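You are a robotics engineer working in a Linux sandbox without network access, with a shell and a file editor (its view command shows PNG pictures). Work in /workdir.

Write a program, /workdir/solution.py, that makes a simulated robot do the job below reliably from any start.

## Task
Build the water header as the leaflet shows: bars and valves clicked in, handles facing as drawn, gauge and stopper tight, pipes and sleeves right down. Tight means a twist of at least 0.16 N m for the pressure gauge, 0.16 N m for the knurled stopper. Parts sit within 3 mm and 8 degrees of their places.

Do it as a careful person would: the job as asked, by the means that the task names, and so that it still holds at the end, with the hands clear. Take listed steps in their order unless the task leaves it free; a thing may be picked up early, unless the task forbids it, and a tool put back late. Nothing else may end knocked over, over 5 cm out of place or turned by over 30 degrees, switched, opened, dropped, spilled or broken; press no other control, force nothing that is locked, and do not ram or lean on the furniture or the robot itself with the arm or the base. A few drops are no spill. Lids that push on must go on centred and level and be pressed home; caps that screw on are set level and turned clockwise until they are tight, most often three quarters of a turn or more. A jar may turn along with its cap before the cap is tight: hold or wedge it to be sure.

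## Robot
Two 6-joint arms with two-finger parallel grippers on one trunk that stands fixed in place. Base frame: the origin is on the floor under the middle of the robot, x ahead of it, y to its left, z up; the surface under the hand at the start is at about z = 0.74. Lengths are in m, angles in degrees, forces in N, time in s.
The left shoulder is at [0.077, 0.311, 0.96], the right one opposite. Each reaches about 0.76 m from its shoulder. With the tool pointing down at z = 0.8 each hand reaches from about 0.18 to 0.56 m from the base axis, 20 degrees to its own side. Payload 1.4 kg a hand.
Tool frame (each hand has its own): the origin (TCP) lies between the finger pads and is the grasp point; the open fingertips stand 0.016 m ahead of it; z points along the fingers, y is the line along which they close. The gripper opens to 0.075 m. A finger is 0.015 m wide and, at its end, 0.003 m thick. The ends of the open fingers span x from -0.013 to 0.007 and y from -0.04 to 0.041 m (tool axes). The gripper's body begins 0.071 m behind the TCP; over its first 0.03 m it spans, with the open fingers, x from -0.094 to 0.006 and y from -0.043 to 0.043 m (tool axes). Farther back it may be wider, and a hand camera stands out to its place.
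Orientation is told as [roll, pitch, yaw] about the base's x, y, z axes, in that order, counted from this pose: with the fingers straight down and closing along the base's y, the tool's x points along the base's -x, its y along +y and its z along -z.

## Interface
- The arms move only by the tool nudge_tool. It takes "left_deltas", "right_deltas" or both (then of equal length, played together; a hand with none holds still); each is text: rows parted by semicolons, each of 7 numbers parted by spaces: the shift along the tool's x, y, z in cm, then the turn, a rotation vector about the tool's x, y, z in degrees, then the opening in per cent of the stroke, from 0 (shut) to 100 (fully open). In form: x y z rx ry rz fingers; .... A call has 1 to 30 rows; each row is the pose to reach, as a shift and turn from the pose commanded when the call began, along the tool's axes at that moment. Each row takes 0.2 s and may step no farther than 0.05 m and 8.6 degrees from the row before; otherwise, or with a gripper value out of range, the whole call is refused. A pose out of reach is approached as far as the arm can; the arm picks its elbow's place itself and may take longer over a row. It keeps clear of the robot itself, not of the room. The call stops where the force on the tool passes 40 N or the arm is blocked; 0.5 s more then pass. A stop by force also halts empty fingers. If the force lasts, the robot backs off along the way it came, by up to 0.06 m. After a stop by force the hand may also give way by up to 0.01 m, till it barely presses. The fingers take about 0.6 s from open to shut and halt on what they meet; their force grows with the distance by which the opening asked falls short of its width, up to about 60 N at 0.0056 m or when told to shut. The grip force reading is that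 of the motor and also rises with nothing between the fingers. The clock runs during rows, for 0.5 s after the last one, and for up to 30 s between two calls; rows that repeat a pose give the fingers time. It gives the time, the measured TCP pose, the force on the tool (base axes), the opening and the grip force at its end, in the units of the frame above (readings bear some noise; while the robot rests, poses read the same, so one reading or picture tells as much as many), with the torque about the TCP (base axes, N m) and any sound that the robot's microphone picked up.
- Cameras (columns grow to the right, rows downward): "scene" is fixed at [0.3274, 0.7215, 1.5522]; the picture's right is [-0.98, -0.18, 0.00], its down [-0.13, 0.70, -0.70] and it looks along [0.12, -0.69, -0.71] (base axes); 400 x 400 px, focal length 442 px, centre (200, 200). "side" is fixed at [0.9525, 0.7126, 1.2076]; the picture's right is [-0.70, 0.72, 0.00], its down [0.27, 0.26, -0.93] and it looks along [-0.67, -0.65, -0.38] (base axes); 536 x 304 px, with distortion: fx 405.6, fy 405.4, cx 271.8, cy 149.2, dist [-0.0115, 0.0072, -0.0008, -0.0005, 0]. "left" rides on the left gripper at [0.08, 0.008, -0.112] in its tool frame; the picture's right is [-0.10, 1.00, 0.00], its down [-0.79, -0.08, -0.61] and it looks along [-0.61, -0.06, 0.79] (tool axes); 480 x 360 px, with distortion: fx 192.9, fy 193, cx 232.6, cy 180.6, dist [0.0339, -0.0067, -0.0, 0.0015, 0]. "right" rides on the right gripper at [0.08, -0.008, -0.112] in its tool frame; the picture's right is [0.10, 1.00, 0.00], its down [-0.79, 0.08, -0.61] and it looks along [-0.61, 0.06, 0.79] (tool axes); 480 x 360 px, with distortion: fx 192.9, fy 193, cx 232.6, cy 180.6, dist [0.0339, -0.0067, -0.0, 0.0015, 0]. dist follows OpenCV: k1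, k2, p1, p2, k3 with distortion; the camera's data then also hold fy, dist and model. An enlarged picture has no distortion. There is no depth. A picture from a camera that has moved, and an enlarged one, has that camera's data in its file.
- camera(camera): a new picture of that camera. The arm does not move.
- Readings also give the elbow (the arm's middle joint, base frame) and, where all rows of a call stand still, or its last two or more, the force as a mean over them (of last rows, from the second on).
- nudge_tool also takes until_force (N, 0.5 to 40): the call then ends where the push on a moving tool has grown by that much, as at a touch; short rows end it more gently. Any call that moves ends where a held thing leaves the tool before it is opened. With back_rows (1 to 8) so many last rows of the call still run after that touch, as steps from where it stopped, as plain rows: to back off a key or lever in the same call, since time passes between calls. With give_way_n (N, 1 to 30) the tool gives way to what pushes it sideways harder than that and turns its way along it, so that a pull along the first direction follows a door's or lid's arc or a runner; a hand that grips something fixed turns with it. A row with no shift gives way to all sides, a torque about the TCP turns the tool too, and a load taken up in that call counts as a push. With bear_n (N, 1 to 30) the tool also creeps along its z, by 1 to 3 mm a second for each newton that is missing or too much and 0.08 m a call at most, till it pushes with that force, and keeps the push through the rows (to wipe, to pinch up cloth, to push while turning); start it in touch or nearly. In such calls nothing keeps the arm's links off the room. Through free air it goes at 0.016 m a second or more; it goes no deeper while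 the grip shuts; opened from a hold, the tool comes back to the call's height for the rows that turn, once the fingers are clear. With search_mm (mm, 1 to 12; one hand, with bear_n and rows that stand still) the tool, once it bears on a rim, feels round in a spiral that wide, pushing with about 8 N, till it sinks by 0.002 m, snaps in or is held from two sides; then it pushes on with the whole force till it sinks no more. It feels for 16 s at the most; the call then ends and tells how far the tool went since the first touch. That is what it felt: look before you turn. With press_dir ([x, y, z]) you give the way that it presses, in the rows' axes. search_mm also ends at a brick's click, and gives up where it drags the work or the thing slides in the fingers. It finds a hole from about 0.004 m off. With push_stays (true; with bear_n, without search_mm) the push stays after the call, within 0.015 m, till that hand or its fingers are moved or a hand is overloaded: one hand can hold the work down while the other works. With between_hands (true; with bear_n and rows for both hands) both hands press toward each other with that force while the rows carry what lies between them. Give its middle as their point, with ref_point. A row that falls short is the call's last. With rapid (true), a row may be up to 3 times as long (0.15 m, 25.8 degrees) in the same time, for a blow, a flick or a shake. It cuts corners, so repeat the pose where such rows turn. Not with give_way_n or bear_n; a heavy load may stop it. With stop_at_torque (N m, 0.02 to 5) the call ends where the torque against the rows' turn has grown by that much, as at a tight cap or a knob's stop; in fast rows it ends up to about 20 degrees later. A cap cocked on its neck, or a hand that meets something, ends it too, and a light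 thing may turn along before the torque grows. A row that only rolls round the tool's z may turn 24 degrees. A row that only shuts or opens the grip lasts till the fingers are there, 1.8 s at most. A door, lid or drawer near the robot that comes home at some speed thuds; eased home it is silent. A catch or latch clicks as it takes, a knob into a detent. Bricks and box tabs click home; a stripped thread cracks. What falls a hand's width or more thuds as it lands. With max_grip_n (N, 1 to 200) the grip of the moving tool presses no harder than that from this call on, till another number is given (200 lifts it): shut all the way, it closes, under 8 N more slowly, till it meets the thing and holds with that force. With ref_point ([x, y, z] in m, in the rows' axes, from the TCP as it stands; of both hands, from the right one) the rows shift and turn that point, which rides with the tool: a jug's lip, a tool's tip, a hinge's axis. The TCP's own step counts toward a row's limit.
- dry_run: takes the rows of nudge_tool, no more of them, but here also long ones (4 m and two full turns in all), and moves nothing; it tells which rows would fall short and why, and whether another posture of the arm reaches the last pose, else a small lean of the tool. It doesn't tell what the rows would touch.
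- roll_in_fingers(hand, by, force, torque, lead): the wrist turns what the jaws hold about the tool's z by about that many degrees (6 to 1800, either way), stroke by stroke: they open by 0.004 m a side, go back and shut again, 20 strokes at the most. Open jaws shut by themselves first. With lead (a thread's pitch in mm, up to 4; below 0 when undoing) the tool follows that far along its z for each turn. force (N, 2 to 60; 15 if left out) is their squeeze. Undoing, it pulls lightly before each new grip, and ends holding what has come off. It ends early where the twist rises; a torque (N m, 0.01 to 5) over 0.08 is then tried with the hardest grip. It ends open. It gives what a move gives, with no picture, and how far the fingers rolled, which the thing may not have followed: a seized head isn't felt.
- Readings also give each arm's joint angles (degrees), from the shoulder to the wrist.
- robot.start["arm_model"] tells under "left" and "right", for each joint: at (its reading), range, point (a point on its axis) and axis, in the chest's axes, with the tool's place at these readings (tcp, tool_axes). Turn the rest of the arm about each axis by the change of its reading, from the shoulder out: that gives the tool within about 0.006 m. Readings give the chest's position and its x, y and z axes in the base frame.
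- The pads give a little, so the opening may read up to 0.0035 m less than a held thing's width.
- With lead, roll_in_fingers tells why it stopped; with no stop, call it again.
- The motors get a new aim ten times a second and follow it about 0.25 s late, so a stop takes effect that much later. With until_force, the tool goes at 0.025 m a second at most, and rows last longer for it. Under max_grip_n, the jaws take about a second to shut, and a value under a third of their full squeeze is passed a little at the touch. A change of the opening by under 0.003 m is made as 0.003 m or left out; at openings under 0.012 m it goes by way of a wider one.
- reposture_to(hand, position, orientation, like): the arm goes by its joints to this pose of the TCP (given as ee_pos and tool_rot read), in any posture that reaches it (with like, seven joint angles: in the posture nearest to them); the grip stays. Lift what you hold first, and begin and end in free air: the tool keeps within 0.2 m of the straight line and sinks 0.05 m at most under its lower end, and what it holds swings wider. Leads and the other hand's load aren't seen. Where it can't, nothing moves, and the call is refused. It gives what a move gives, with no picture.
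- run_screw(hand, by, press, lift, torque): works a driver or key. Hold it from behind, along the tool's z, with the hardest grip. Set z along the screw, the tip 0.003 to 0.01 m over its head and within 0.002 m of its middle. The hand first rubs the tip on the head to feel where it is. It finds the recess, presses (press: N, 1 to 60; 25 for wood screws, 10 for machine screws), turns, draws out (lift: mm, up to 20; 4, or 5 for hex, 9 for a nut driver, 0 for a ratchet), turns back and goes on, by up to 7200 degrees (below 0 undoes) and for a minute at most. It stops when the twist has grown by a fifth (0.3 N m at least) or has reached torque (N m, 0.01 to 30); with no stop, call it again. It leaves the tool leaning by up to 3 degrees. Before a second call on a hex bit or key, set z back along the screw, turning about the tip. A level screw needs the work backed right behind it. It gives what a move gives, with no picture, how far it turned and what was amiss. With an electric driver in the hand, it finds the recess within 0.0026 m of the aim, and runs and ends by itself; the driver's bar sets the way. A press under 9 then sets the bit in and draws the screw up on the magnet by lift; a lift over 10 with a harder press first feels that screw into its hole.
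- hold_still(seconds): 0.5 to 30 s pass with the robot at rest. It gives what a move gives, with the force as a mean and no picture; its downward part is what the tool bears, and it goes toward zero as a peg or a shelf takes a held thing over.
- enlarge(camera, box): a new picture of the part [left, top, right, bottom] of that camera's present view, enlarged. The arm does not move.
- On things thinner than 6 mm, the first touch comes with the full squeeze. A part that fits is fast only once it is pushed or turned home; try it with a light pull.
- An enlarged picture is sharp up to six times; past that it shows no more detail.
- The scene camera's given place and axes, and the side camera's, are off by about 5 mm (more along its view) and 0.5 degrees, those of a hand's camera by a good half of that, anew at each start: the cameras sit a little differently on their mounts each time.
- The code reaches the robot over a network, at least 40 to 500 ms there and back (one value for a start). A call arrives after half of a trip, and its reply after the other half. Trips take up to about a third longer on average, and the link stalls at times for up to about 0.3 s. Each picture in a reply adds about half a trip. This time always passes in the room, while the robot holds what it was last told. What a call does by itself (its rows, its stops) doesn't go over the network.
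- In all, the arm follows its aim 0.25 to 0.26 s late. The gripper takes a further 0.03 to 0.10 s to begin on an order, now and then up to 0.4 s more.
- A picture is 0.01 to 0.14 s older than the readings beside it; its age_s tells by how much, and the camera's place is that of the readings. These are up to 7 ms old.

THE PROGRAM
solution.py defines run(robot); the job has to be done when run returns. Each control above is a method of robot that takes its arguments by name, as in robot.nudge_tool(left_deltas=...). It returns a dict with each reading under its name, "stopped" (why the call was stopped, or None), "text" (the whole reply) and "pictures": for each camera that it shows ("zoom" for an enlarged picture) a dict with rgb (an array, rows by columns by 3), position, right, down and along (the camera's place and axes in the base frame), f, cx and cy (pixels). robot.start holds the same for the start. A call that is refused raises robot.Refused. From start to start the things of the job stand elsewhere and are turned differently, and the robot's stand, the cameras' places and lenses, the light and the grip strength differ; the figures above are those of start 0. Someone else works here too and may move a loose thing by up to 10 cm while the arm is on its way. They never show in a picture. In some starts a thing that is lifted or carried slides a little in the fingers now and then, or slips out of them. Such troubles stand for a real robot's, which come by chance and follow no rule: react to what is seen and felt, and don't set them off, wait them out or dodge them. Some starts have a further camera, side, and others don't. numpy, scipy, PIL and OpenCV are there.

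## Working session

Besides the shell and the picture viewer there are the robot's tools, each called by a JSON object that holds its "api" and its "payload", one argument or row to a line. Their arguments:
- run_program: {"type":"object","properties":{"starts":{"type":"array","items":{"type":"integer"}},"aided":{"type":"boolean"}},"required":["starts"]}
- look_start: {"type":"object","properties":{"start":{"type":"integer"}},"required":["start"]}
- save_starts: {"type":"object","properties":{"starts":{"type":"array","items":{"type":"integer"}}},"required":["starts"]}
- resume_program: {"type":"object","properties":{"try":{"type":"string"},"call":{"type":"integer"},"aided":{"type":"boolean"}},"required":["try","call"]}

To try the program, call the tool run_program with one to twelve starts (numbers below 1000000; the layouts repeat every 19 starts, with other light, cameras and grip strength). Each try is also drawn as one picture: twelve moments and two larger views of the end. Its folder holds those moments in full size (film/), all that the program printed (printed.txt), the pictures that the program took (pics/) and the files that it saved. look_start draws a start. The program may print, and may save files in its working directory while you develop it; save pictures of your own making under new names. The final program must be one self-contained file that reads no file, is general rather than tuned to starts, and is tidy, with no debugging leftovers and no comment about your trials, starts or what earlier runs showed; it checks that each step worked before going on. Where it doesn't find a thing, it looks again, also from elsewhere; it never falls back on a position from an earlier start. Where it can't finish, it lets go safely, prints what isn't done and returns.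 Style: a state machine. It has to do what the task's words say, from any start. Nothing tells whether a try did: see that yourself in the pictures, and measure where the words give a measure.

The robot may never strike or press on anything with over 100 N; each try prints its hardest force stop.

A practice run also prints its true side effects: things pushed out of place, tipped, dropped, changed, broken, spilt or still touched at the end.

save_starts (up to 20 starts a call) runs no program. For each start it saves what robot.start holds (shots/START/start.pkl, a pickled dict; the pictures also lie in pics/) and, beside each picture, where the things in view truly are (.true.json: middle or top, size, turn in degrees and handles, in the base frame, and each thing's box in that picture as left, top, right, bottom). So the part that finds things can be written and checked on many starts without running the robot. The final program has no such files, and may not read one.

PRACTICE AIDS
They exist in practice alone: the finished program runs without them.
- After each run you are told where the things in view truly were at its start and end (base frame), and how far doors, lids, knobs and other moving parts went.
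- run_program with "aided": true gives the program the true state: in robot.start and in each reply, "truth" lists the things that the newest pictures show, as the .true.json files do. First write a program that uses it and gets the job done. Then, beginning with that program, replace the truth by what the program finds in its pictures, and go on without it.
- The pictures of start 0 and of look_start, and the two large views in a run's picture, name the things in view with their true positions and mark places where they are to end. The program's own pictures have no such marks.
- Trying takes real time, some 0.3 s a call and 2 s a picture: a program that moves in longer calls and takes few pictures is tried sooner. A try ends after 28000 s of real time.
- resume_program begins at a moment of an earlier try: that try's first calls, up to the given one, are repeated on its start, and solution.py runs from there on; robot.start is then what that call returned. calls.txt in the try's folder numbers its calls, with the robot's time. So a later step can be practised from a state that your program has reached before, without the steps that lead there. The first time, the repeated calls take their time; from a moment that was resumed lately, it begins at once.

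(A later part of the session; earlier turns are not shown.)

```bash
cd /workdir && ./Q 048 | sed 's/ w0 v0\]/]/g'; grep -h review runs/048*/log.txt | cut -c1-420
```

```text
== 048_start47
24 27s r28 SURVEY BVl>[66] HBl>[93] HBl[115 w7 v1 P28]* CBr>[166]B CBl[193 w5 v1 P14]* str[238 w4 v1 Pk18:0.39] gar[395 w6 v2 Pk13:0.37] RVr>[517] RVl[539]
557 878s r896 *** SETBACK the red valve has slipped from the hand
557 878s r896 SURVEY I I RVr>[629] RVl[651 w8 v1 P24]* RVl>[710] RVl[741 w8 v1 P24]* BVl[791 w6 v1 P18]S* BVr[843 w6 v1 P18]* BVr[892 w7 v1 P18]* RPl[943 w11 v1 P14] RPl[1015 w7 v1 P14] BPl[1066 w6 v1 P14] BPl[1111 w5 v1 P14] BPl[1152 w9 v1 P14]O sll[1209 w4 v1] slr[1252 w7 v2] slr[1309 w6 v2] slr[1361 w5 v2]SS sll[1413 w5 v1]
1465 1998s r2237 REVIEW
1475 2023s r2255 DOUBT []
1475 2023s r2255 FINISH
1477 2036s r2262 END done 19 of 19
== 048_start61
24 26s r28 SURVEY HBl>[67] HBr>[91] HBl[118 w6 v1 P14]* CBl>[165] CBr[188 w8 v1 P14]* str[244 w4 v1 Pk17:0.36] gar[396 w4 v1 Pk14:0.41] RVr[530 w8 v1 P18]* I RVr~[590] I RVl>[619] RVr[646 w10 v2 P24]* BVr[707 w8 v1 P24]C* BVr[765 w6 v1 P18]* BVr[807 w8 v1 P24]* RPl[859 w13 v1 P14] RPl[922 w9 v2 P14] BPl[980 w7 v1 P14] BPl[1030 w8 v1 P14] BPl[1081 w5 v1 P14] slr[1122 w4 v1] slr[1158 w18 v3]S slr[1275 w5 v1]SS I slr[1327 w5 v1] I slr[1375 w7 v1]
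1427 1833s r2083 REVIEW
1438 1859s r2102 DOUBT []
1438 1859s r2102 FINISH
1440 1871s r2110 END done 19 of 19
== 048_start63
24 26s r29 SURVEY BVr>[66] HBl>[90] HBr>[115] HBl[138 w8 v1 P28]* CBl>[190]S CBl[216 w6 v1 P14]* I str~[271] I str>[305] str[336 w4 v1 Pk22:0.56] gar[522 w4 v1 Pk11:0.36] RVr[628 w10 v1 P36]BB(EX True red valve sup 0.67 seen 379 xy -0.5 0.0 depth 9.0 rot -0.9 3.1 0.2 filled False over [0) RVl[690 w4 v0 P24]*F I RVr>[738] RVl[763 w7 v1 P18]* BVl[816 w7 v1 P18]* BVr[866 w5 v1 P10]* BVr[909 w6 v1 P18]* RPl[953 w6 v1 P14] RPl[997 w8 v1 P20] BPl[1045 w6 v1 P14] BPl[1093 w12 v1 P14] BPl[1152 w13 v1 P14] slr[1219 w5 v1] slr[1262 w9 v2] slr[1323 w6 v1]SS sll[1375 w4 v1] slr[1416 w6 v1]
1461 1962s r2186 REVIEW
1471 1982s r2204 DOUBT ['red pipe'] RPl[1473 w9 v0 P20]
1520 2026s r2267 REVIEW
1530 2048s r2283 DOUBT []
1530 2048s r2283 FINISH
1532 2060s r2289 END done 19 of 19
== 048_start65
24 32s r32 SURVEY I BVr>[77] HBl[104 w7 v1 P22]* CBl>[149] CBl[174 w11 v1 P28]* str[241 w5 v1 Pk18:0.43]SS gar[428 w4 v1 Pk16:0.44] RVr>[574] RVl[600 w8 v1 P18]* I RVr>[670] RVr>[695] RVl[723 w6 v1 P10]* BVl[767 w7 v1 P18]* BVr[818 w6 v1 P18]* BVr[859 w9 v1 P18]* RPl[916 w10 v1 P14] RPl[973 w6 v1 P14] BPl[1018 w7 v1 P14] BPl[1064 w13 v1 P14] BPl[1133 w7 v1 P14] sll[1181 w5 v1]SS sll[1228 w5 v1]S slr[1273 w4 v1]C sll[1322 w22 v6]S slr[1440]
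1445 2192s r2421 *** SETBACK the sleeve doesn't show where it should
1445 2192s r2421 SURVEY slr[1489 w30 v6]
1641 2426s r2663 REVIEW
1651 2448s r2678 DOUBT []
1651 2448s r2678 FINISH
1653 2459s r2683 END done 19 of 19
[1475 2023s r2255]   review t bar:18.7/0.0/0.67 d bar:18.4/0.0/0.65 opper:10.3/0.0/0.57 gauge:9.9/0.0/0.65 valve:12.7/0.0/0.62 valve:12.5/0.0/0.54 valve:12.9/0.0/0.44 valve:12.8/0.0/0.59 valve:13.0/0.0/0.65  pipe:20.0/0.4/0.93  pipe:20.0/0.6/0.72  pipe:20.3/0.4/0.89  pipe:20.2/0.5/0.87  pipe:19.7/0.9/0.88 leeve:80.1/0.0/0.73 leeve:80.6/0.0/0.75 leeve:80.0/0.0/0.68 leeve:80.2/0.0/0.65 leeve:80.6/0.0/0.67 DOUBT []
[1438 1859s r2102]   review t bar:18.6/0.0/0.63 d bar:18.7/0.0/0.67 opper:10.4/0.0/0.56 gauge:9.6/0.0/0.63 valve:12.1/0.0/0.47 valve:12.6/0.0/0.59 valve:12.1/0.0/0.56 valve:12.2/0.0/0.60 valve:12.4/0.0/0.59  pipe:20.1/0.7/0.95  pipe:20.5/0.5/0.89  pipe:20.0/1.0/0.88  pipe:21.0/1.5/0.83  pipe:20.9/0.9/0.77 leeve:80.2/0.0/0.67 leeve:80.1/0.0/0.71 leeve:80.4/0.0/0.64 leeve:79.2/0.0/0.58 leeve:79.6/0.0/0.65 DOUBT []
[1471 1982s r2204]   review t bar:18.4/0.0/0.72 d bar:18.4/0.0/0.65 opper:10.6/0.0/0.59 gauge:10.2/0.0/0.63 valve:12.7/0.0/0.56 valve:12.3/0.0/0.63 valve:13.0/0.0/0.43 valve:13.0/0.0/0.63 valve:12.9/0.0/0.67  pipe:20.2/1.2/0.87  pipe:20.4/2.0/0.90  pipe:20.5/1.1/0.84  pipe:20.4/0.7/0.85  pipe:20.4/0.5/0.82 leeve:80.2/0.0/0.75 leeve:80.1/0.0/0.69 leeve:79.6/0.0/0.67 leeve:79.7/0.0/0.63 leeve:79.8/0.0/0.64 DOUBT ['red 
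[1530 2048s r2283]   review t bar:18.4/0.0/0.71 d bar:18.8/0.0/0.66 opper:10.3/0.0/0.61 gauge:9.7/0.0/0.63 valve:12.9/0.0/0.56 valve:12.3/0.0/0.57 valve:12.5/0.0/0.37 valve:11.7/0.0/0.61 valve:12.1/0.0/0.59  pipe:20.2/0.9/0.89  pipe:20.2/1.0/0.86  pipe:20.8/1.3/0.82  pipe:21.0/1.6/0.81  pipe:20.6/1.3/0.83 leeve:80.0/0.0/0.70 leeve:80.3/0.0/0.68 leeve:79.3/0.0/0.64 leeve:79.8/0.0/0.62 leeve:79.9/0.0/0.61 DOUBT []
[1651 2448s r2678]   review t bar:18.5/0.0/0.68 d bar:18.4/0.0/0.72 opper:10.3/0.0/0.75 gauge:9.8/0.0/0.73 valve:12.6/0.0/0.60 valve:12.8/0.0/0.64 valve:12.9/0.0/0.55 valve:12.9/0.0/0.69 valve:13.1/0.0/0.75  pipe:20.1/0.7/0.91  pipe:20.1/0.6/0.92  pipe:19.9/0.6/0.90  pipe:20.2/0.7/0.90  pipe:19.9/0.5/0.93 leeve:80.2/0.0/0.78 leeve:80.3/0.0/0.74 leeve:80.2/0.0/0.66 leeve:80.2/0.0/0.66 leeve:80.3/0.0/0.66 DOUBT []
```

```bash
cd /workdir && ./P 048_start65 1440 1641 130 | grep -v "hold_still\|parts" | cut -c1-120 | awk 'NR<45'; ./M 4 0.7 runs/048_start65/fit/144[345]_0.jpg
```

```text
1440 examine True sleeve sup 0.06 seen 255 xy -0.1 0.1 depth 80.3 rot -0.8 0.5 -0.0 filled True over [0. 0.]
1440 PICK sleeve(485 -271 764 t1) right cost 2.7 w19 at [477. -271.5 774. ] az 0 tilt 44 -> at [509.2 63.7 927.5] az 31 
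1445 track sleeve sup 0.00 seen 132 [0. 0. 0.] mm [0. 0. 0.] deg
1445 *** SETBACK the sleeve doesn't show where it should
1445 SURVEY
1489 PICK sleeve(520 -227 764 t0) right cost 2.7 w19 at [512.1 -228.7 773.8] az 15 tilt 45 -> at [509.3 63.7 927.5] az 3
1494 track sleeve sup 0.54 seen 134 [-1.2 -0.5 0.9] mm [-0.1 -0.2 -0. ] deg
1496 track sleeve sup 0.59 seen 118 [0.1 0.1 -0.3] mm [-0.1 0.3 -0. ] deg
1496 close_in True [-0.5 -1.1 0.7] mm [0. -0.2 0.2] deg
1496 approach off [-0.5 -1.1 0.7] mm [0. -0.2 0.2] deg part moved [0.5 -1.5 0.1] mm [-0.1 -0.2 -0. ] deg
1497 clasp width 18.6 want 19.1
1500 track sleeve sup 0.55 seen 118 in hand [0.7 -0. 0.9] mm [-0. 0.4 0. ] deg
1503 track sleeve sup 0.64 seen 114 in hand [1.4 0.3 3. ] mm [0.3 10.5 -0.2] deg
1508 watch sup 0.64/0.95 xy -1.6 1.6 depth -39.0 rot -4.1 5.4 -0.0 land -2.57 0.66
1511 watch sup 0.50/0.95 xy 4.5 -2.9 depth -2.6 rot -1.4 0.8 0.0 land 3.49 -4.01
1512 swing -0.9 F [-0.2 -0.7 -0.2]
1517 watch sup 0.50/0.95 xy -1.5 1.7 depth -12.6 rot -1.0 0.6 0.0 land -1.67 1.44
1520 watch sup 0.50/0.95 xy 0.7 0.8 depth -13.5 rot -1.1 0.2 0.0 land 0.21 -0.02
1521 swing 2.1 F [-2.3 -1.5 2.3]
1523 watch sup 0.51/0.96 xy 0.5 0.1 depth -0.2 rot -1.4 -0.3 -0.0 
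1524 swing -1.2 F [-1. -1.4 -0.8]
1529 watch sup 0.54/0.96 xy 1.3 1.9 depth -8.6 rot -0.9 -0.3 -0.0 land 1.34 1.10
1535 watch sup 0.55/0.95 xy -0.3 -0.6 depth -5.9 rot -1.5 0.4 0.0 land -0.76 -0.78
1541 watch sup 0.54/0.95 xy -0.3 -0.4 depth -6.2 rot -1.3 0.5 0.0 land -0.67 -0.61
1545 watch sup 0.56/0.95 xy -0.0 0.1 depth -6.8 rot -1.2 0.3 0.0 land -0.33 -0.31
1548 watch sup 0.53/0.95 xy 0.3 0.6 depth -7.1 rot -1.1 0.4 -0.0 land 0.07 0.08
1553 watch sup 0.53/0.95 xy -0.1 0.5 depth -7.0 rot -0.8 0.7 -0.0 land -0.27 0.16
1554 swing 1.7 F [-5.1 -3.9 2.4]
1556 watch sup 0.54/0.96 xy 0.1 -0.1 depth -0.3 rot -1.0 -0.1 -0.0 
1557 swing -1.2 F [0.9 -1.1 -1. ]
1560 watch sup 0.55/0.95 xy 2.1 1.4 depth -12.2 rot -0.8 -1.2 -0.0 land 1.88 0.24
1566 watch sup 0.55/0.95 xy -0.5 1.1 depth -10.2 rot -0.4 0.3 -0.0 land -0.71 0.70
1569 watch sup 0.54/0.95 xy 0.1 0.5 depth -10.4 rot -0.9 -0.3 0.0 land -0.22 -0.06
1570 swing 1.8 F [-5.3 -5.5 1. ]
1572 watch sup 0.58/0.96 xy -0.2 0.1 depth -0.3 rot -0.9 -0.2 0.0 
1578 watch sup 0.61/0.94 xy 0.0 0.5 depth -0.3 rot -0.5 0.1 -0.0 
1582 watch sup 0.62/0.92 xy 0.6 1.6 depth -3.4 rot -1.0 -0.1 -0.0 land 0.81 1.24
1583 swing -0.9 F [-0.6 0.5 0.2]
1588 watch sup 0.73/0.94 xy -0.4 -0.4 depth -15.4 rot -0.1 -0.4 0.0 land -1.10 -0.94
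1594 watch sup 0.73/0.94 xy 0.1 0.6 depth -16.7 rot 0.8 -0.6 0.0 land -0.44 -0.23
1598 watch sup 0.72/0.94 xy 0.1 1.2 depth -17.1 rot 1.5 -0.6 -0.0 land -0.28 0.32
1601 watch sup 0.75/0.94 xy 0.3 1.1 depth -17.4 rot 1.8 -1.0 -0.0 land -0.15 0.21
1602 swing 2.5 F [-6.3 -4.5 2.2]
1604 watch sup 0.62/0.95 xy 0.3 0.3 depth -0.3 rot 0.2 0.2 0.0 
```

{"api": "run_program", "payload": {
  "starts": [59,60,64,67,68,69,71,72],
  "aided": true
}}

```text
start 59: the program ran to its end; ended at 1819 s after 1427 calls; force stops 0; side effects: none; picture: runs/049_start59/film.png
truly, at the start (base frame, m): blue pipe stub middle [0.605, 0.375, 0.796], turned -108.0 degrees; copper sleeve middle [0.439, -0.449, 0.764], turned -89.0 degrees; blue pipe stub middle [0.589, 0.327, 0.796], turned -108.0 degrees; copper sleeve middle [0.438, -0.399, 0.764], turned -89.0 degrees; blue pipe stub middle [0.574, 0.28, 0.796], turned -108.0 degrees; copper sleeve middle [0.437, -0.349, 0.764], turned -89.0 degrees; red pipe stub middle [0.558, 0.232, 0.796], turned -108.0 degrees; copper sleeve middle [0.435, -0.299, 0.764], turned -89.0 degrees; red pipe stub middle [0.543, 0.184, 0.796], turned -108.0 degrees; copper sleeve middle [0.434, -0.249, 0.764], turned -89.0 degrees; cold water bar middle [0.33, 0.308, 0.763], turned -58.0 degrees; blue handled valve middle [0.542, -0.174, 0.774], turned -162.0 degrees; blue handled valve middle [0.504, -0.297, 0.778], turned -89.0 degrees; blue handled valve middle [0.506, -0.347, 0.778], turned -89.0 degrees; hot water bar middle [0.503, 0.304, 0.777], turned -108.0 degrees; red handled valve middle [0.507, -0.397, 0.778], turned -89.0 degrees
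truly, at the end (base frame, m): blue pipe stub middle [0.461, -0.03, 0.878], turned -92.0 degrees; copper sleeve middle [0.461, -0.03, 0.846], turned -41.0 degrees; blue pipe stub middle [0.46, 0.02, 0.878], turned -153.0 degrees; copper sleeve middle [0.461, 0.02, 0.846], turned -34.0 degrees; blue pipe stub middle [0.46, 0.07, 0.878], turned -140.0 degrees; copper sleeve middle [0.46, 0.069, 0.846], turned -31.0 degrees; red pipe stub middle [0.553, 0.045, 0.898], turned -122.0 degrees; copper sleeve middle [0.552, -0.004, 0.866], turned -67.0 degrees; red pipe stub middle [0.552, -0.005, 0.898], turned -96.0 degrees; copper sleeve middle [0.552, 0.045, 0.866], turned -60.0 degrees; cold water bar middle [0.46, -0.002, 0.783], turned -90.0 degrees; blue handled valve middle [0.454, -0.03, 0.824], turned -90.0 degrees; blue handled valve middle [0.454, 0.07, 0.824], turned -90.0 degrees; blue handled valve middle [0.454, 0.02, 0.824], turned -91.0 degrees; hot water bar middle [0.552, -0.002, 0.803], turned -90.0 degrees; red handled valve middle [0.546, 0.045, 0.844], turned -90.0 degrees
setback: the cold bar doesn't show where it should
the header is built

start 60: the program ran to its end; ended at 2466 s after 1554 calls; force stops 0; side effects: none; picture: runs/049_start60/film.png
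truly, at the start (base frame, m): blue pipe stub middle [0.546, 0.499, 0.796], turned -79.0 degrees; copper sleeve middle [0.368, -0.386, 0.764], turned -99.0 degrees; blue pipe stub middle [0.556, 0.45, 0.796], turned -79.0 degrees; copper sleeve middle [0.375, -0.336, 0.764], turned -99.0 degrees; blue pipe stub middle [0.565, 0.401, 0.796], turned -79.0 degrees; copper sleeve middle [0.383, -0.287, 0.764], turned -99.0 degrees; red pipe stub middle [0.574, 0.352, 0.796], turned -79.0 degrees; copper sleeve middle [0.4, -0.209, 0.764], turned -91.0 degrees; red pipe stub middle [0.584, 0.303, 0.796], turned -79.0 degrees; copper sleeve middle [0.495, -0.042, 0.76], turned 164.0 degrees; cold water bar middle [0.369, 0.259, 0.76], turned -65.0 degrees; blue handled valve middle [0.467, -0.199, 0.778], turned -99.0 degrees; blue handled valve middle [0.459, -0.248, 0.778], turned -99.0 degrees; blue handled valve middle [0.451, -0.297, 0.778], turned -99.0 degrees; hot water bar middle [0.491, 0.388, 0.777], turned -79.0 degrees; red handled valve middle [0.443, -0.347, 0.778], turned -99.0 degrees
truly, at the end (base frame, m): blue pipe stub middle [0.46, 0.12, 0.878], turned -177.0 degrees; copper sleeve middle [0.459, 0.021, 0.846], turned -35.0 degrees; blue pipe stub middle [0.46, 0.07, 0.878], turned 159.0 degrees; copper sleeve middle [0.46, 0.119, 0.846], turned -27.0 degrees; blue pipe stub middle [0.459, 0.02, 0.878], turned -154.0 degrees; copper sleeve middle [0.46, 0.07, 0.846], turned -52.0 degrees; red pipe stub middle [0.552, 0.095, 0.898], turned -113.0 degrees; copper sleeve middle [0.552, 0.095, 0.866], turned -58.0 degrees; red pipe stub middle [0.551, 0.045, 0.898], turned -66.0 degrees; copper sleeve middle [0.551, 0.045, 0.866], turned -156.0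 degrees; cold water bar middle [0.46, 0.048, 0.783], turned -90.0 degrees; blue handled valve middle [0.454, 0.12, 0.824], turned -92.0 degrees; blue handled valve middle [0.454, 0.07, 0.824], turned -91.0 degrees; blue handled valve middle [0.454, 0.02, 0.824], turned -90.0 degrees; hot water bar middle [0.552, 0.048, 0.803], turned -90.0 degrees; red handled valve middle [0.546, 0.045, 0.844], turned -92.0 degrees
setback: the red valve has slid too far in the fingers
the header is built

start 64: the program ran to its end; ended at 2563 s after 1631 calls; force stops 0; side effects: none; picture: runs/049_start64/film.png
truly, at the start (base frame, m): blue pipe stub middle [0.586, 0.446, 0.796], turned -91.0 degrees; copper sleeve middle [0.394, -0.39, 0.749], turned -15.0 degrees; blue pipe stub middle [0.585, 0.396, 0.796], turned -91.0 degrees; copper sleeve middle [0.362, -0.297, 0.764], turned -96.0 degrees; blue pipe stub middle [0.584, 0.346, 0.796], turned -91.0 degrees; copper sleeve middle [0.367, -0.247, 0.764], turned -96.0 degrees; red pipe stub middle [0.583, 0.296, 0.796], turned -91.0 degrees; copper sleeve middle [0.372, -0.198, 0.764], turned -96.0 degrees; red pipe stub middle [0.582, 0.246, 0.796], turned -91.0 degrees; copper sleeve middle [0.377, -0.148, 0.764], turned -96.0 degrees; cold water bar middle [0.389, 0.363, 0.761], turned 90.0 degrees; blue handled valve middle [0.485, -0.12, 0.775], turned 73.0 degrees; blue handled valve middle [0.441, -0.205, 0.778], turned -96.0 degrees; blue handled valve middle [0.436, -0.254, 0.778], turned -96.0 degrees; hot water bar middle [0.53, 0.234, 0.77], turned 80.0 degrees; red handled valve middle [0.431, -0.304, 0.778], turned -96.0 degrees
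truly, at the end (base frame, m): blue pipe stub middle [0.46, 0.02, 0.878], turned -121.0 degrees; copper sleeve middle [0.46, 0.02, 0.846], turned 87.0 degrees; blue pipe stub middle [0.46, 0.12, 0.878], turned -105.0 degrees; copper sleeve middle [0.46, 0.12, 0.846], turned -19.0 degrees; blue pipe stub middle [0.46, 0.07, 0.878], turned -173.0 degrees; copper sleeve middle [0.552, 0.044, 0.866], turned -78.0 degrees; red pipe stub middle [0.553, 0.095, 0.898], turned -106.0 degrees; copper sleeve middle [0.553, 0.095, 0.866], turned -46.0 degrees; red pipe stub middle [0.552, 0.044, 0.898], turned -80.0 degrees; copper sleeve middle [0.46, 0.07, 0.846], turned -82.0 degrees; cold water bar middle [0.46, 0.048, 0.783], turned -90.0 degrees; blue handled valve middle [0.454, 0.12, 0.824], turned -91.0 degrees; blue handled valve middle [0.454, 0.07, 0.824], turned -91.0 degrees; blue handled valve middle [0.454, 0.02, 0.824], turned -90.0 degrees; hot water bar middle [0.552, 0.048, 0.803], turned -90.0 degrees; red handled valve middle [0.546, 0.095, 0.844], turned -91.0 degrees
setback: the hot bar doesn't show where it should
setback: no free way for the right arm
the header is built

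start 67: the program ran to its end; ended at 1606 s after 1230 calls; force stops 0; side effects: none; picture: runs/049_start67/film.png
truly, at the start (base frame, m): blue pipe stub middle [0.477, 0.364, 0.796], turned -76.0 degrees; copper sleeve middle [0.469, -0.517, 0.748], turned 121.0 degrees; blue pipe stub middle [0.489, 0.315, 0.796], turned -76.0 degrees; copper sleeve middle [0.425, -0.42, 0.764], turned -90.0 degrees; blue pipe stub middle [0.5, 0.266, 0.796], turned -76.0 degrees; copper sleeve middle [0.425, -0.37, 0.764], turned -90.0 degrees; red pipe stub middle [0.512, 0.218, 0.796], turned -76.0 degrees; copper sleeve middle [0.425, -0.32, 0.764], turned -90.0 degrees; red pipe stub middle [0.524, 0.169, 0.796], turned -76.0 degrees; copper sleeve middle [0.425, -0.27, 0.764], turned -90.0 degrees; cold water bar middle [0.288, 0.153, 0.764], turned 4.0 degrees; blue handled valve middle [0.494, -0.27, 0.778], turned -90.0 degrees; blue handled valve middle [0.494, -0.32, 0.778], turned -90.0 degrees; blue handled valve middle [0.494, -0.37, 0.778], turned -90.0 degrees; hot water bar middle [0.427, 0.25, 0.777], turned -76.0 degrees; red handled valve middle [0.494, -0.42, 0.778], turned -90.0 degrees
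truly, at the end (base frame, m): blue pipe stub middle [0.46, 0.02, 0.878], turned 168.0 degrees; copper sleeve middle [0.46, -0.08, 0.846], turned -137.0 degrees; blue pipe stub middle [0.459, -0.03, 0.878], turned -138.0 degrees; copper sleeve middle [0.46, 0.02, 0.846], turned -8.0 degrees; blue pipe stub middle [0.46, -0.08, 0.878], turned -137.0 degrees; copper sleeve middle [0.459, -0.03, 0.846], turned -46.0 degrees; red pipe stub middle [0.552, -0.054, 0.898], turned -93.0 degrees; copper sleeve middle [0.552, -0.054, 0.866], turned -46.0 degrees; red pipe stub middle [0.552, -0.006, 0.898], turned -140.0 degrees; copper sleeve middle [0.552, -0.005, 0.866], turned -82.0 degrees; cold water bar middle [0.46, -0.052, 0.783], turned -90.0 degrees; blue handled valve middle [0.454, -0.03, 0.824], turned -90.0 degrees; blue handled valve middle [0.454, -0.08, 0.824], turned -90.0 degrees; blue handled valve middle [0.454, 0.02, 0.824], turned -90.0 degrees; hot water bar middle [0.552, -0.052, 0.803], turned -90.0 degrees; red handled valve middle [0.546, -0.005, 0.844], turned -91.0 degrees
the header is built

start 68: the program ran to its end; ended at 748 s after 424 calls; force stops 0; side effects: none; picture: runs/049_start68/film.png
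truly, at the start (base frame, m): blue pipe stub middle [0.496, 0.514, 0.796], turned -83.0 degrees; copper sleeve middle [0.335, -0.356, 0.749], turned 165.0 degrees; blue pipe stub middle [0.502, 0.464, 0.796], turned -83.0 degrees; copper sleeve middle [0.348, -0.266, 0.764], turned -108.0 degrees; blue pipe stub middle [0.507, 0.415, 0.796], turned -83.0 degrees; copper sleeve middle [0.363, -0.219, 0.764], turned -108.0 degrees; red pipe stub middle [0.513, 0.365, 0.796], turned -83.0 degrees; copper sleeve middle [0.378, -0.171, 0.764], turned -108.0 degrees; red pipe stub middle [0.519, 0.315, 0.796], turned -83.0 degrees; copper sleeve middle [0.457, -0.101, 0.748], turned 101.0 degrees; cold water bar middle [0.277, 0.43, 0.754], turned 116.0 degrees; blue handled valve middle [0.459, -0.144, 0.778], turned -108.0 degrees; blue handled valve middle [0.444, -0.192, 0.778], turned -108.0 degrees; blue handled valve middle [0.429, -0.24, 0.778], turned -108.0 degrees; hot water bar middle [0.423, 0.468, 0.77], turned 107.0 degrees; red handled valve middle [0.413, -0.287, 0.778], turned -108.0 degrees
truly, at the end (base frame, m): blue pipe stub middle [0.496, 0.514, 0.796], turned -83.0 degrees; copper sleeve middle [0.335, -0.356, 0.749], turned 165.0 degrees; blue pipe stub middle [0.502, 0.464, 0.796], turned -83.0 degrees; copper sleeve middle [0.348, -0.266, 0.764], turned -108.0 degrees; blue pipe stub middle [0.507, 0.415, 0.796], turned -83.0 degrees; copper sleeve middle [0.363, -0.219, 0.764], turned -108.0 degrees; red pipe stub middle [0.513, 0.365, 0.796], turned -83.0 degrees; copper sleeve middle [0.378, -0.171, 0.764], turned -108.0 degrees; red pipe stub middle [0.519, 0.315, 0.796], turned -83.0 degrees; copper sleeve middle [0.457, -0.101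, 0.748], turned 101.0 degrees; cold water bar middle [0.303, 0.062, 0.754], turned 61.0 degrees; blue handled valve middle [0.459, -0.144, 0.778], turned -108.0 degrees; blue handled valve middle [0.444, -0.192, 0.778], turned -108.0 degrees; blue handled valve middle [0.429, -0.24, 0.778], turned -108.0 degrees; hot water bar middle [0.552, 0.098, 0.803], turned -90.0 degrees; red handled valve middle [0.413, -0.287, 0.778], turned -108.0 degrees
setback: no free way for the right arm
setback: no free way for the right arm
setback: no free way for the right arm
setback: no free way for the right arm
setback: the cold bar has slid too far in the fingers
setback: no free way for the right arm
setback: no free way for the right arm
setback: no free way for the right arm

start 69: the program ran to its end; ended at 2126 s after 1455 calls; force stops 0; side effects: none; picture: runs/049_start69/film.png
truly, at the start (base frame, m): blue pipe stub middle [0.589, 0.41, 0.796], turned -106.0 degrees; copper sleeve middle [0.425, -0.37, 0.764], turned -90.0 degrees; blue pipe stub middle [0.575, 0.362, 0.796], turned -106.0 degrees; copper sleeve middle [0.425, -0.32, 0.764], turned -90.0 degrees; blue pipe stub middle [0.562, 0.314, 0.796], turned -106.0 degrees; copper sleeve middle [0.425, -0.27, 0.764], turned -90.0 degrees; red pipe stub middle [0.548, 0.266, 0.796], turned -106.0 degrees; copper sleeve middle [0.425, -0.22, 0.764], turned -90.0 degrees; red pipe stub middle [0.534, 0.218, 0.796], turned -106.0 degrees; copper sleeve middle [0.425, -0.17, 0.764], turned -90.0 degrees; cold water bar middle [0.368, 0.249, 0.77], turned -109.0 degrees; blue handled valve middle [0.498, -0.12, 0.774], turned -169.0 degrees; blue handled valve middle [0.494, -0.22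, 0.778], turned -90.0 degrees; blue handled valve middle [0.494, -0.27, 0.778], turned -90.0 degrees; hot water bar middle [0.49, 0.336, 0.777], turned -106.0 degrees; red handled valve middle [0.494, -0.32, 0.778], turned -90.0 degrees
truly, at the end (base frame, m): blue pipe stub middle [0.46, 0.12, 0.878], turned -103.0 degrees; copper sleeve middle [0.459, 0.02, 0.846], turned -28.0 degrees; blue pipe stub middle [0.459, 0.02, 0.878], turned -167.0 degrees; copper sleeve middle [0.46, 0.12, 0.846], turned -50.0 degrees; blue pipe stub middle [0.46, 0.071, 0.878], turned -90.0 degrees; copper sleeve middle [0.459, 0.07, 0.846], turned -31.0 degrees; red pipe stub middle [0.551, 0.095, 0.898], turned -121.0 degrees; copper sleeve middle [0.552, 0.045, 0.866], turned -62.0 degrees; red pipe stub middle [0.552, 0.045, 0.898], turned -81.0 degrees; copper sleeve middle [0.552, 0.094, 0.866], turned -60.0 degrees; cold water bar middle [0.46, 0.048, 0.783], turned -90.0 degrees; blue handled valve middle [0.454, 0.12, 0.824], turned -92.0 degrees; blue handled valve middle [0.453, 0.02, 0.824], turned -90.0 degrees; blue handled valve middle [0.454, 0.07, 0.824], turned -90.0 degrees; hot water bar middle [0.552, 0.048, 0.803], turned -90.0 degrees; red handled valve middle [0.546, 0.095, 0.844], turned -90.0 degrees
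setback: the red valve doesn't show where it should
the header is built

start 71: the program ran to its end; ended at 1542 s after 1197 calls; force stops 0; side effects: none; picture: runs/049_start71/film.png
truly, at the start (base frame, m): blue pipe stub middle [0.526, 0.352, 0.796], turned -84.0 degrees; copper sleeve middle [0.342, -0.488, 0.748], turned 176.0 degrees; blue pipe stub middle [0.532, 0.302, 0.796], turned -84.0 degrees; copper sleeve middle [0.33, -0.401, 0.764], turned -89.0 degrees; blue pipe stub middle [0.538, 0.253, 0.796], turned -84.0 degrees; copper sleeve middle [0.329, -0.351, 0.764], turned -89.0 degrees; red pipe stub middle [0.543, 0.203, 0.796], turned -84.0 degrees; copper sleeve middle [0.328, -0.301, 0.764], turned -89.0 degrees; red pipe stub middle [0.549, 0.153, 0.796], turned -84.0 degrees; copper sleeve middle [0.347, -0.205, 0.749], turned 179.0 degrees; cold water bar middle [0.339, 0.316, 0.768], turned -178.0 degrees; blue handled valve middle [0.397, -0.251, 0.778], turned -89.0 degrees; blue handled valve middle [0.397, -0.301, 0.778], turned -89.0 degrees; blue handled valve middle [0.398, -0.351, 0.778], turned -89.0 degrees; hot water bar middle [0.457, 0.168, 0.77], turned -85.0 degrees; red handled valve middle [0.399, -0.401, 0.778], turned -89.0 degrees
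truly, at the end (base frame, m): blue pipe stub middle [0.46, 0.02, 0.878], turned 171.0 degrees; copper sleeve middle [0.461, -0.029, 0.846], turned -52.0 degrees; blue pipe stub middle [0.459, -0.08, 0.878], turned -142.0 degrees; copper sleeve middle [0.552, -0.006, 0.866], turned 21.0 degrees; blue pipe stub middle [0.461, -0.029, 0.878], turned -124.0 degrees; copper sleeve middle [0.552, -0.055, 0.866], turned -22.0 degrees; red pipe stub middle [0.552, -0.055, 0.898], turned -94.0 degrees; copper sleeve middle [0.46, 0.02, 0.846], turned -28.0 degrees; red pipe stub middle [0.552, -0.005, 0.898], turned -129.0 degrees; copper sleeve middle [0.459, -0.079, 0.846], turned 50.0 degrees; cold water bar middle [0.46, -0.052, 0.783], turned -90.0 degrees; blue handled valve middle [0.454, 0.02, 0.824], turned -89.0 degrees; blue handled valve middle [0.454, -0.03, 0.824], turned -89.0 degrees; blue handled valve middle [0.454, -0.08, 0.824], turned -90.0 degrees; hot water bar middle [0.552, -0.052, 0.803], turned -90.0 degrees; red handled valve middle [0.546, -0.005, 0.844], turned -91.0 degrees
the header is built

start 72: the program ran to its end; ended at 2177 s after 1397 calls; force stops 0; side effects: none; picture: runs/049_start72/film.png
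truly, at the start (base frame, m): blue pipe stub middle [0.554, 0.457, 0.796], turned -87.0 degrees; copper sleeve middle [0.288, -0.35, 0.764], turned -89.0 degrees; blue pipe stub middle [0.556, 0.407, 0.796], turned -87.0 degrees; copper sleeve middle [0.287, -0.3, 0.764], turned -89.0 degrees; blue pipe stub middle [0.559, 0.357, 0.796], turned -87.0 degrees; copper sleeve middle [0.286, -0.25, 0.764], turned -89.0 degrees; red pipe stub middle [0.562, 0.307, 0.796], turned -87.0 degrees; copper sleeve middle [0.285, -0.2, 0.764], turned -89.0 degrees; red pipe stub middle [0.564, 0.257, 0.796], turned -87.0 degrees; copper sleeve middle [0.284, -0.15, 0.764], turned -89.0 degrees; cold water bar middle [0.352, 0.342, 0.763], turned -62.0 degrees; blue handled valve middle [0.55, -0.124, 0.774], turned -168.0 degrees; blue handled valve middle [0.354, -0.199, 0.778], turned -89.0 degrees; blue handled valve middle [0.355, -0.249, 0.778], turned -89.0 degrees; hot water bar middle [0.519, 0.24, 0.77], turned 90.0 degrees; red handled valve middle [0.356, -0.299, 0.778], turned -89.0 degrees
truly, at the end (base frame, m): blue pipe stub middle [0.46, 0.07, 0.878], turned -163.0 degrees; copper sleeve middle [0.552, 0.094, 0.866], turned -56.0 degrees; blue pipe stub middle [0.46, 0.119, 0.878], turned 151.0 degrees; copper sleeve middle [0.552, 0.046, 0.866], turned -41.0 degrees; blue pipe stub middle [0.459, 0.02, 0.878], turned -143.0 degrees; copper sleeve middle [0.46, 0.02, 0.846], turned -15.0 degrees; red pipe stub middle [0.552, 0.045, 0.898], turned -101.0 degrees; copper sleeve middle [0.459, 0.07, 0.846], turned -59.0 degrees; red pipe stub middle [0.552, 0.094, 0.898], turned -133.0 degrees; copper sleeve middle [0.46, 0.12, 0.846], turned -22.0 degrees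; cold water bar middle [0.46, 0.048, 0.783], turned -90.0 degrees; blue handled valve middle [0.454, 0.07, 0.824], turned -90.0 degrees; blue handled valve middle [0.454, 0.02, 0.824], turned -90.0 degrees; blue handled valve middle [0.454, 0.12, 0.824], turned -92.0 degrees; hot water bar middle [0.552, 0.048, 0.803], turned -90.0 degrees; red handled valve middle [0.546, 0.094, 0.844], turned -90.0 degrees
the header is built
```

```bash
cd /workdir; ./Q 049 | sed 's/ w0 v0\]/]/g; s/ w[0-9] v1 P[0-9]*\]/]/g; s/ w[0-9] v1\]/]/g' | grep -v "REVIEW\|FINISH"; cat src/40_plan.py
```

```text
== 049_start59
24 27s r25 SURVEY BVr>[70] HBl[99]*B CBr>[160]
166 239s r331 *** SETBACK the cold bar doesn't show where it should
166 239s r331 SURVEY CBl>[208] CBl>[236] CBr[261]* str[312 w6 v2 Pk14:0.44] gar[441 w4 v1 Pk13:0.56] RVr[566]* RVr[614]* BVr[659]* BVr[712]* BVr[766]* RPl[817 w10 v1 P14] RPl[871] BPl[921]S BPl[978] BPl[1031] slr[1075 w18 v3] slr[1186] slr[1229 w10 v1] slr[1311] I slr[1364]
1425 1810s r2227 DOUBT []
1427 1819s r2233 END done 19 of 19
== 049_start60
24 32s r28 SURVEY slr>[78] HBl[106]* CBr>[168] CBl[193]C* str[249 w4 v1 Pk28:0.17] str[442 w1 v0 Pk5:0.38] gar[505 w4 v1 Pk17:0.36]C RVr[649 w1 v0]
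673 1284s r1313 *** SETBACK the red valve has slid too far in the fingers
681 1304s r1334 SURVEY RVl[728]C* RVr[783]* BVr[831]* BVr[876]* BVr[923]* RPl[975] RPl[1019 w10 v1 P14] BPl[1080] BPl[1128] BPl[1185] sll[1235] sll[1283 w19 v4] slr[1387] slr[1436 w4 v2] slr[1481]
1552 2456s r2745 DOUBT []
1554 2466s r2751 END done 19 of 19
== 049_start64
24 32s r27 SURVEY BVr>[76] HBl>[101] HBr>[132] HBl[155]
161 297s r389 *** SETBACK the hot bar doesn't show where it should
161 297s r389 SURVEY HBl[200]* CBl>[243] CBl[266 w6 v0 P28]* I str[316 w4 v1 Pk13:0.34] gar[438 w7 v2 Pk12:0.37] RVr[569]* I RVr~[623] I RVl>[652] RVl[677]* BVl[735]* BVr[783]* BVr[834]* RPl[880] RPl[934] BPl[982] BPl[1023] BPl[1069] sll[1115] sll[1168] I slr[1235 w8 v2] I sll[1303] I slr[1359]
1360 2174s r2506 *** SETBACK no free way for the right arm
1360 2174s r2506 SURVEY I slr~[1409] I slr[1435 w24 v5]
1575 2471s r2820 DOUBT ['red pipe'] RPl[1577 w6 v0 P14]
1629 2550s r2913 DOUBT []
1631 2562s r2920 END done 19 of 19
== 049_start67
24 28s r28 SURVEY HBl[74 w11 v1 P40]B*B CBr>[149] CBr[173]* str[205 w5 v1 Pk12:0.40] gar[323 w4 v1 Pk10:0.39] RVr[427 w10 v1 P24]* I RVr>[492] RVr>[519] RVr[546]* BVr[600]* BVr[651 w10 v1 P24]* BVr[707]* RPl[758] RPl[799] BPl[844] BPl[899] BPl[942 w10 v2 P14] slr[999] slr[1044] slr[1083] slr[1128] slr[1173]
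1228 1594s r1933 DOUBT []
1230 1606s r1941 END done 19 of 19
== 049_start68
24 30s r28 SURVEY
55 74s r64 *** SETBACK no free way for the right arm
55 74s r64 SURVEY
79 109s r92 *** SETBACK no free way for the right arm
79 109s r92 SURVEY
107 148s r125 *** SETBACK no free way for the right arm
107 148s r125 SURVEY HBl>[155] HBr>[180] HBl[207]* CBl>[260]
260 402s r432 *** SETBACK no free way for the right arm
260 402s r432 SURVEY CBl>[308]
319 545s r559 *** SETBACK the cold bar has slid too far in the fingers
326 559s r573 SURVEY
371 638s r633 *** SETBACK no free way for the right arm
371 638s r633 SURVEY
371 638s r634 *** SETBACK no free way for the right arm
371 638s r634 SURVEY CBr>[422]
424 748s r735 *** SETBACK no free way for the right arm
424 748s r735 END done 1 of 19
== 049_start69
24 28s r27 SURVEY BVr>[66] HBl[91 w10 v2 P14]* CBl>[156]S CBl[181]* str[213 w9 v3 Pk29:0.16]SS str[426 w1 v0 Pk5:0.36] gar[477 w5 v1 Pk12:0.41] RVr[593]* I RVr>[647]
672 1156s r1225 *** SETBACK the red valve doesn't show where it should
672 1156s r1225 SURVEY I RVl>[725] RVl[749]* BVl[792]* BVr[849]* BVr[895]* RPl[943] RPl[1006] BPl[1054] BPl[1103 w11 v1 P14] BPl[1164] sll[1213] sll[1263]SS slr[1313] slr[1357] slr[1398]
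1453 2114s r2431 DOUBT []
1455 2126s r2440 END done 19 of 19
== 049_start71
24 26s r25 SURVEY HBl>[66] HBr[90]* CBl>[138] CBr[162]* str[201 w4 v1 Pk12:0.47] gar[322 w4 v1 Pk10:0.44] RVr[432]* I RVr>[490] RVr[512]* BVr[562]* BVr[609]* BVr[650]* RPl[690] RPl[737] BPl[787] BPl[847] BPl[898] slr[942] slr[982] slr[1020] I slr[1075] I slr[1125]
1193 1532s r1868 DOUBT ['blue pipe']
1197 1542s r1877 END done 19 of 19
== 049_start72
20 28s r25 SURVEY BVr>[70] HBl>[98] HBl>[125] HBl[151]* CBl>[195] CBl[222]* str[265 w5 v1 Pk14:0.42] gar[397 w7 v2 Pk13:0.37] RVr[542]* I RVr~[602] I RVl>[634] RVl[663]* BVr[713]* BVr[759]* BVr[805]* RPl[851] RPl[903] BPl[961] BPl[1007] BPl[1062] sll[1107] sll[1155]S sll[1209] sll[1277] slr[1325]OO
1395 2164s r2474 DOUBT []
1397 2177s r2481 END done 19 of 19
# ---------------------------------------------------------------- ways

def clearances(arm, frames, opening, scene, load=None, margin=0.0):
    """For each tool frame, the least room between the arm and the scene (30 mm at most); bulky parts keep a margin."""
    out = [np.zeros(0)]
    for start in range(0, len(frames), 200):
        points, radii = arm.probes(frames[start:start + 200], opening, load)
        wide = radii > 10 * MM
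        out.append(np.minimum((scene.distance(points[:, wide], 0.075 + margin) - radii[wide]).min(1) - margin,
                              (scene.distance(points[:, ~wide], 0.034) - radii[~wide]).min(1)))
    return np.minimum(np.concatenate(out), 0.03)


class Router:
    """Finds a path of joint readings that keeps an arm and its load clear of a scene."""

    ROOM = 22 * MM

    def __init__(self, arm, scene):
        self.arm, self.scene, self.load = arm, scene, arm.load()
        self.opening = max(arm.width, arm.opening)

    def room(self, path):
        return clearances(self.arm, self.arm.model.frame(path), self.opening, self.scene, self.load)

    def raised(self, q, height, way=Z):
        """The farthest of a few poses straight above q, or along another way, that is within reach."""
        frames = shifted(self.arm.model.frame(q), np.outer([1, 0.7, 0.4], height * way))
        return next((p for p in self.arm.model.joints(frames) if slack(p) > 2 * DEG), q)

    def leg(self, a, b):
        frames = tool_frame(self.arm.hand, np.linspace(a, b, 9))
        steps = difference(frames[1:], frames[:-1])
        length = np.maximum(norm(steps[:, :3]), 0.3 * norm(steps[:, 3:])).sum()
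        return np.linspace(a, b, int(length / 0.011) + 2)[1:]

    def candidates(self, start, goal):
        yield []
        for first, second in ((0.04, 0.04), (0.09, 0.04), (0.04, 0.09), (0.1, 0.1), (0.17, 0.17)):
            yield [self.raised(start, first), self.raised(goal, second)]
        for i in range(120):
            ends = [self.raised(q, RNG.uniform(0.02, 0.12), blend(pose(Z), pose(-frame[:3, 2]), RNG.random())[:3, 3])
                    for q, frame in ((start, self.arm.frame), (goal, self.arm.model.frame(goal)))]
            middle = np.mean(ends, 0) - np.array([0, 15, 0, 0, 0, 0]) * DEG + RNG.normal(size=6) * (8 + i % 60 / 2) * DEG
            if slack(middle) > 3 * DEG and middle[1] > -20 * DEG and self.arm.model.frame(middle)[2, 3] < 1.25:
                yield [ends[0], middle, ends[1]]

    def route(self, start, goal):
        ends = self.room(np.array([start, goal]))
        best, least = None, 12 * MM
        for stops in self.candidates(start, goal):
            stops = [start] + stops + [goal]
            path = np.vstack([self.leg(a, b) for a, b in zip(stops, stops[1:])])
            index = np.arange(len(path))
            needed = np.minimum(self.ROOM, np.minimum(ends[0] + 2 * MM * index, ends[1] + 2 * MM * index[::-1]) - MM)
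            room = self.room(path)
            lack = (needed - room).max()
            if lack < least and (room > np.minimum(needed, 8 * MM) - 2 * MM).all():
                best, least = self.thinned(path, room), lack
            if least <= 0:
                break
        return best

    @staticmethod
    def thinned(path, room):
        """Fewer, longer rows where there is room; short ones near things and at the end."""
        chosen = [len(path) - 1]
        while chosen[-1] > 0:
            near = room[max(chosen[-1] - 6, 0):chosen[-1] + 4].min()
            chosen.append(max(chosen[-1] - int(np.clip(near / (7 * MM), 1, min(4, len(chosen)))), 0))
        return path[chosen[::-1]]
```

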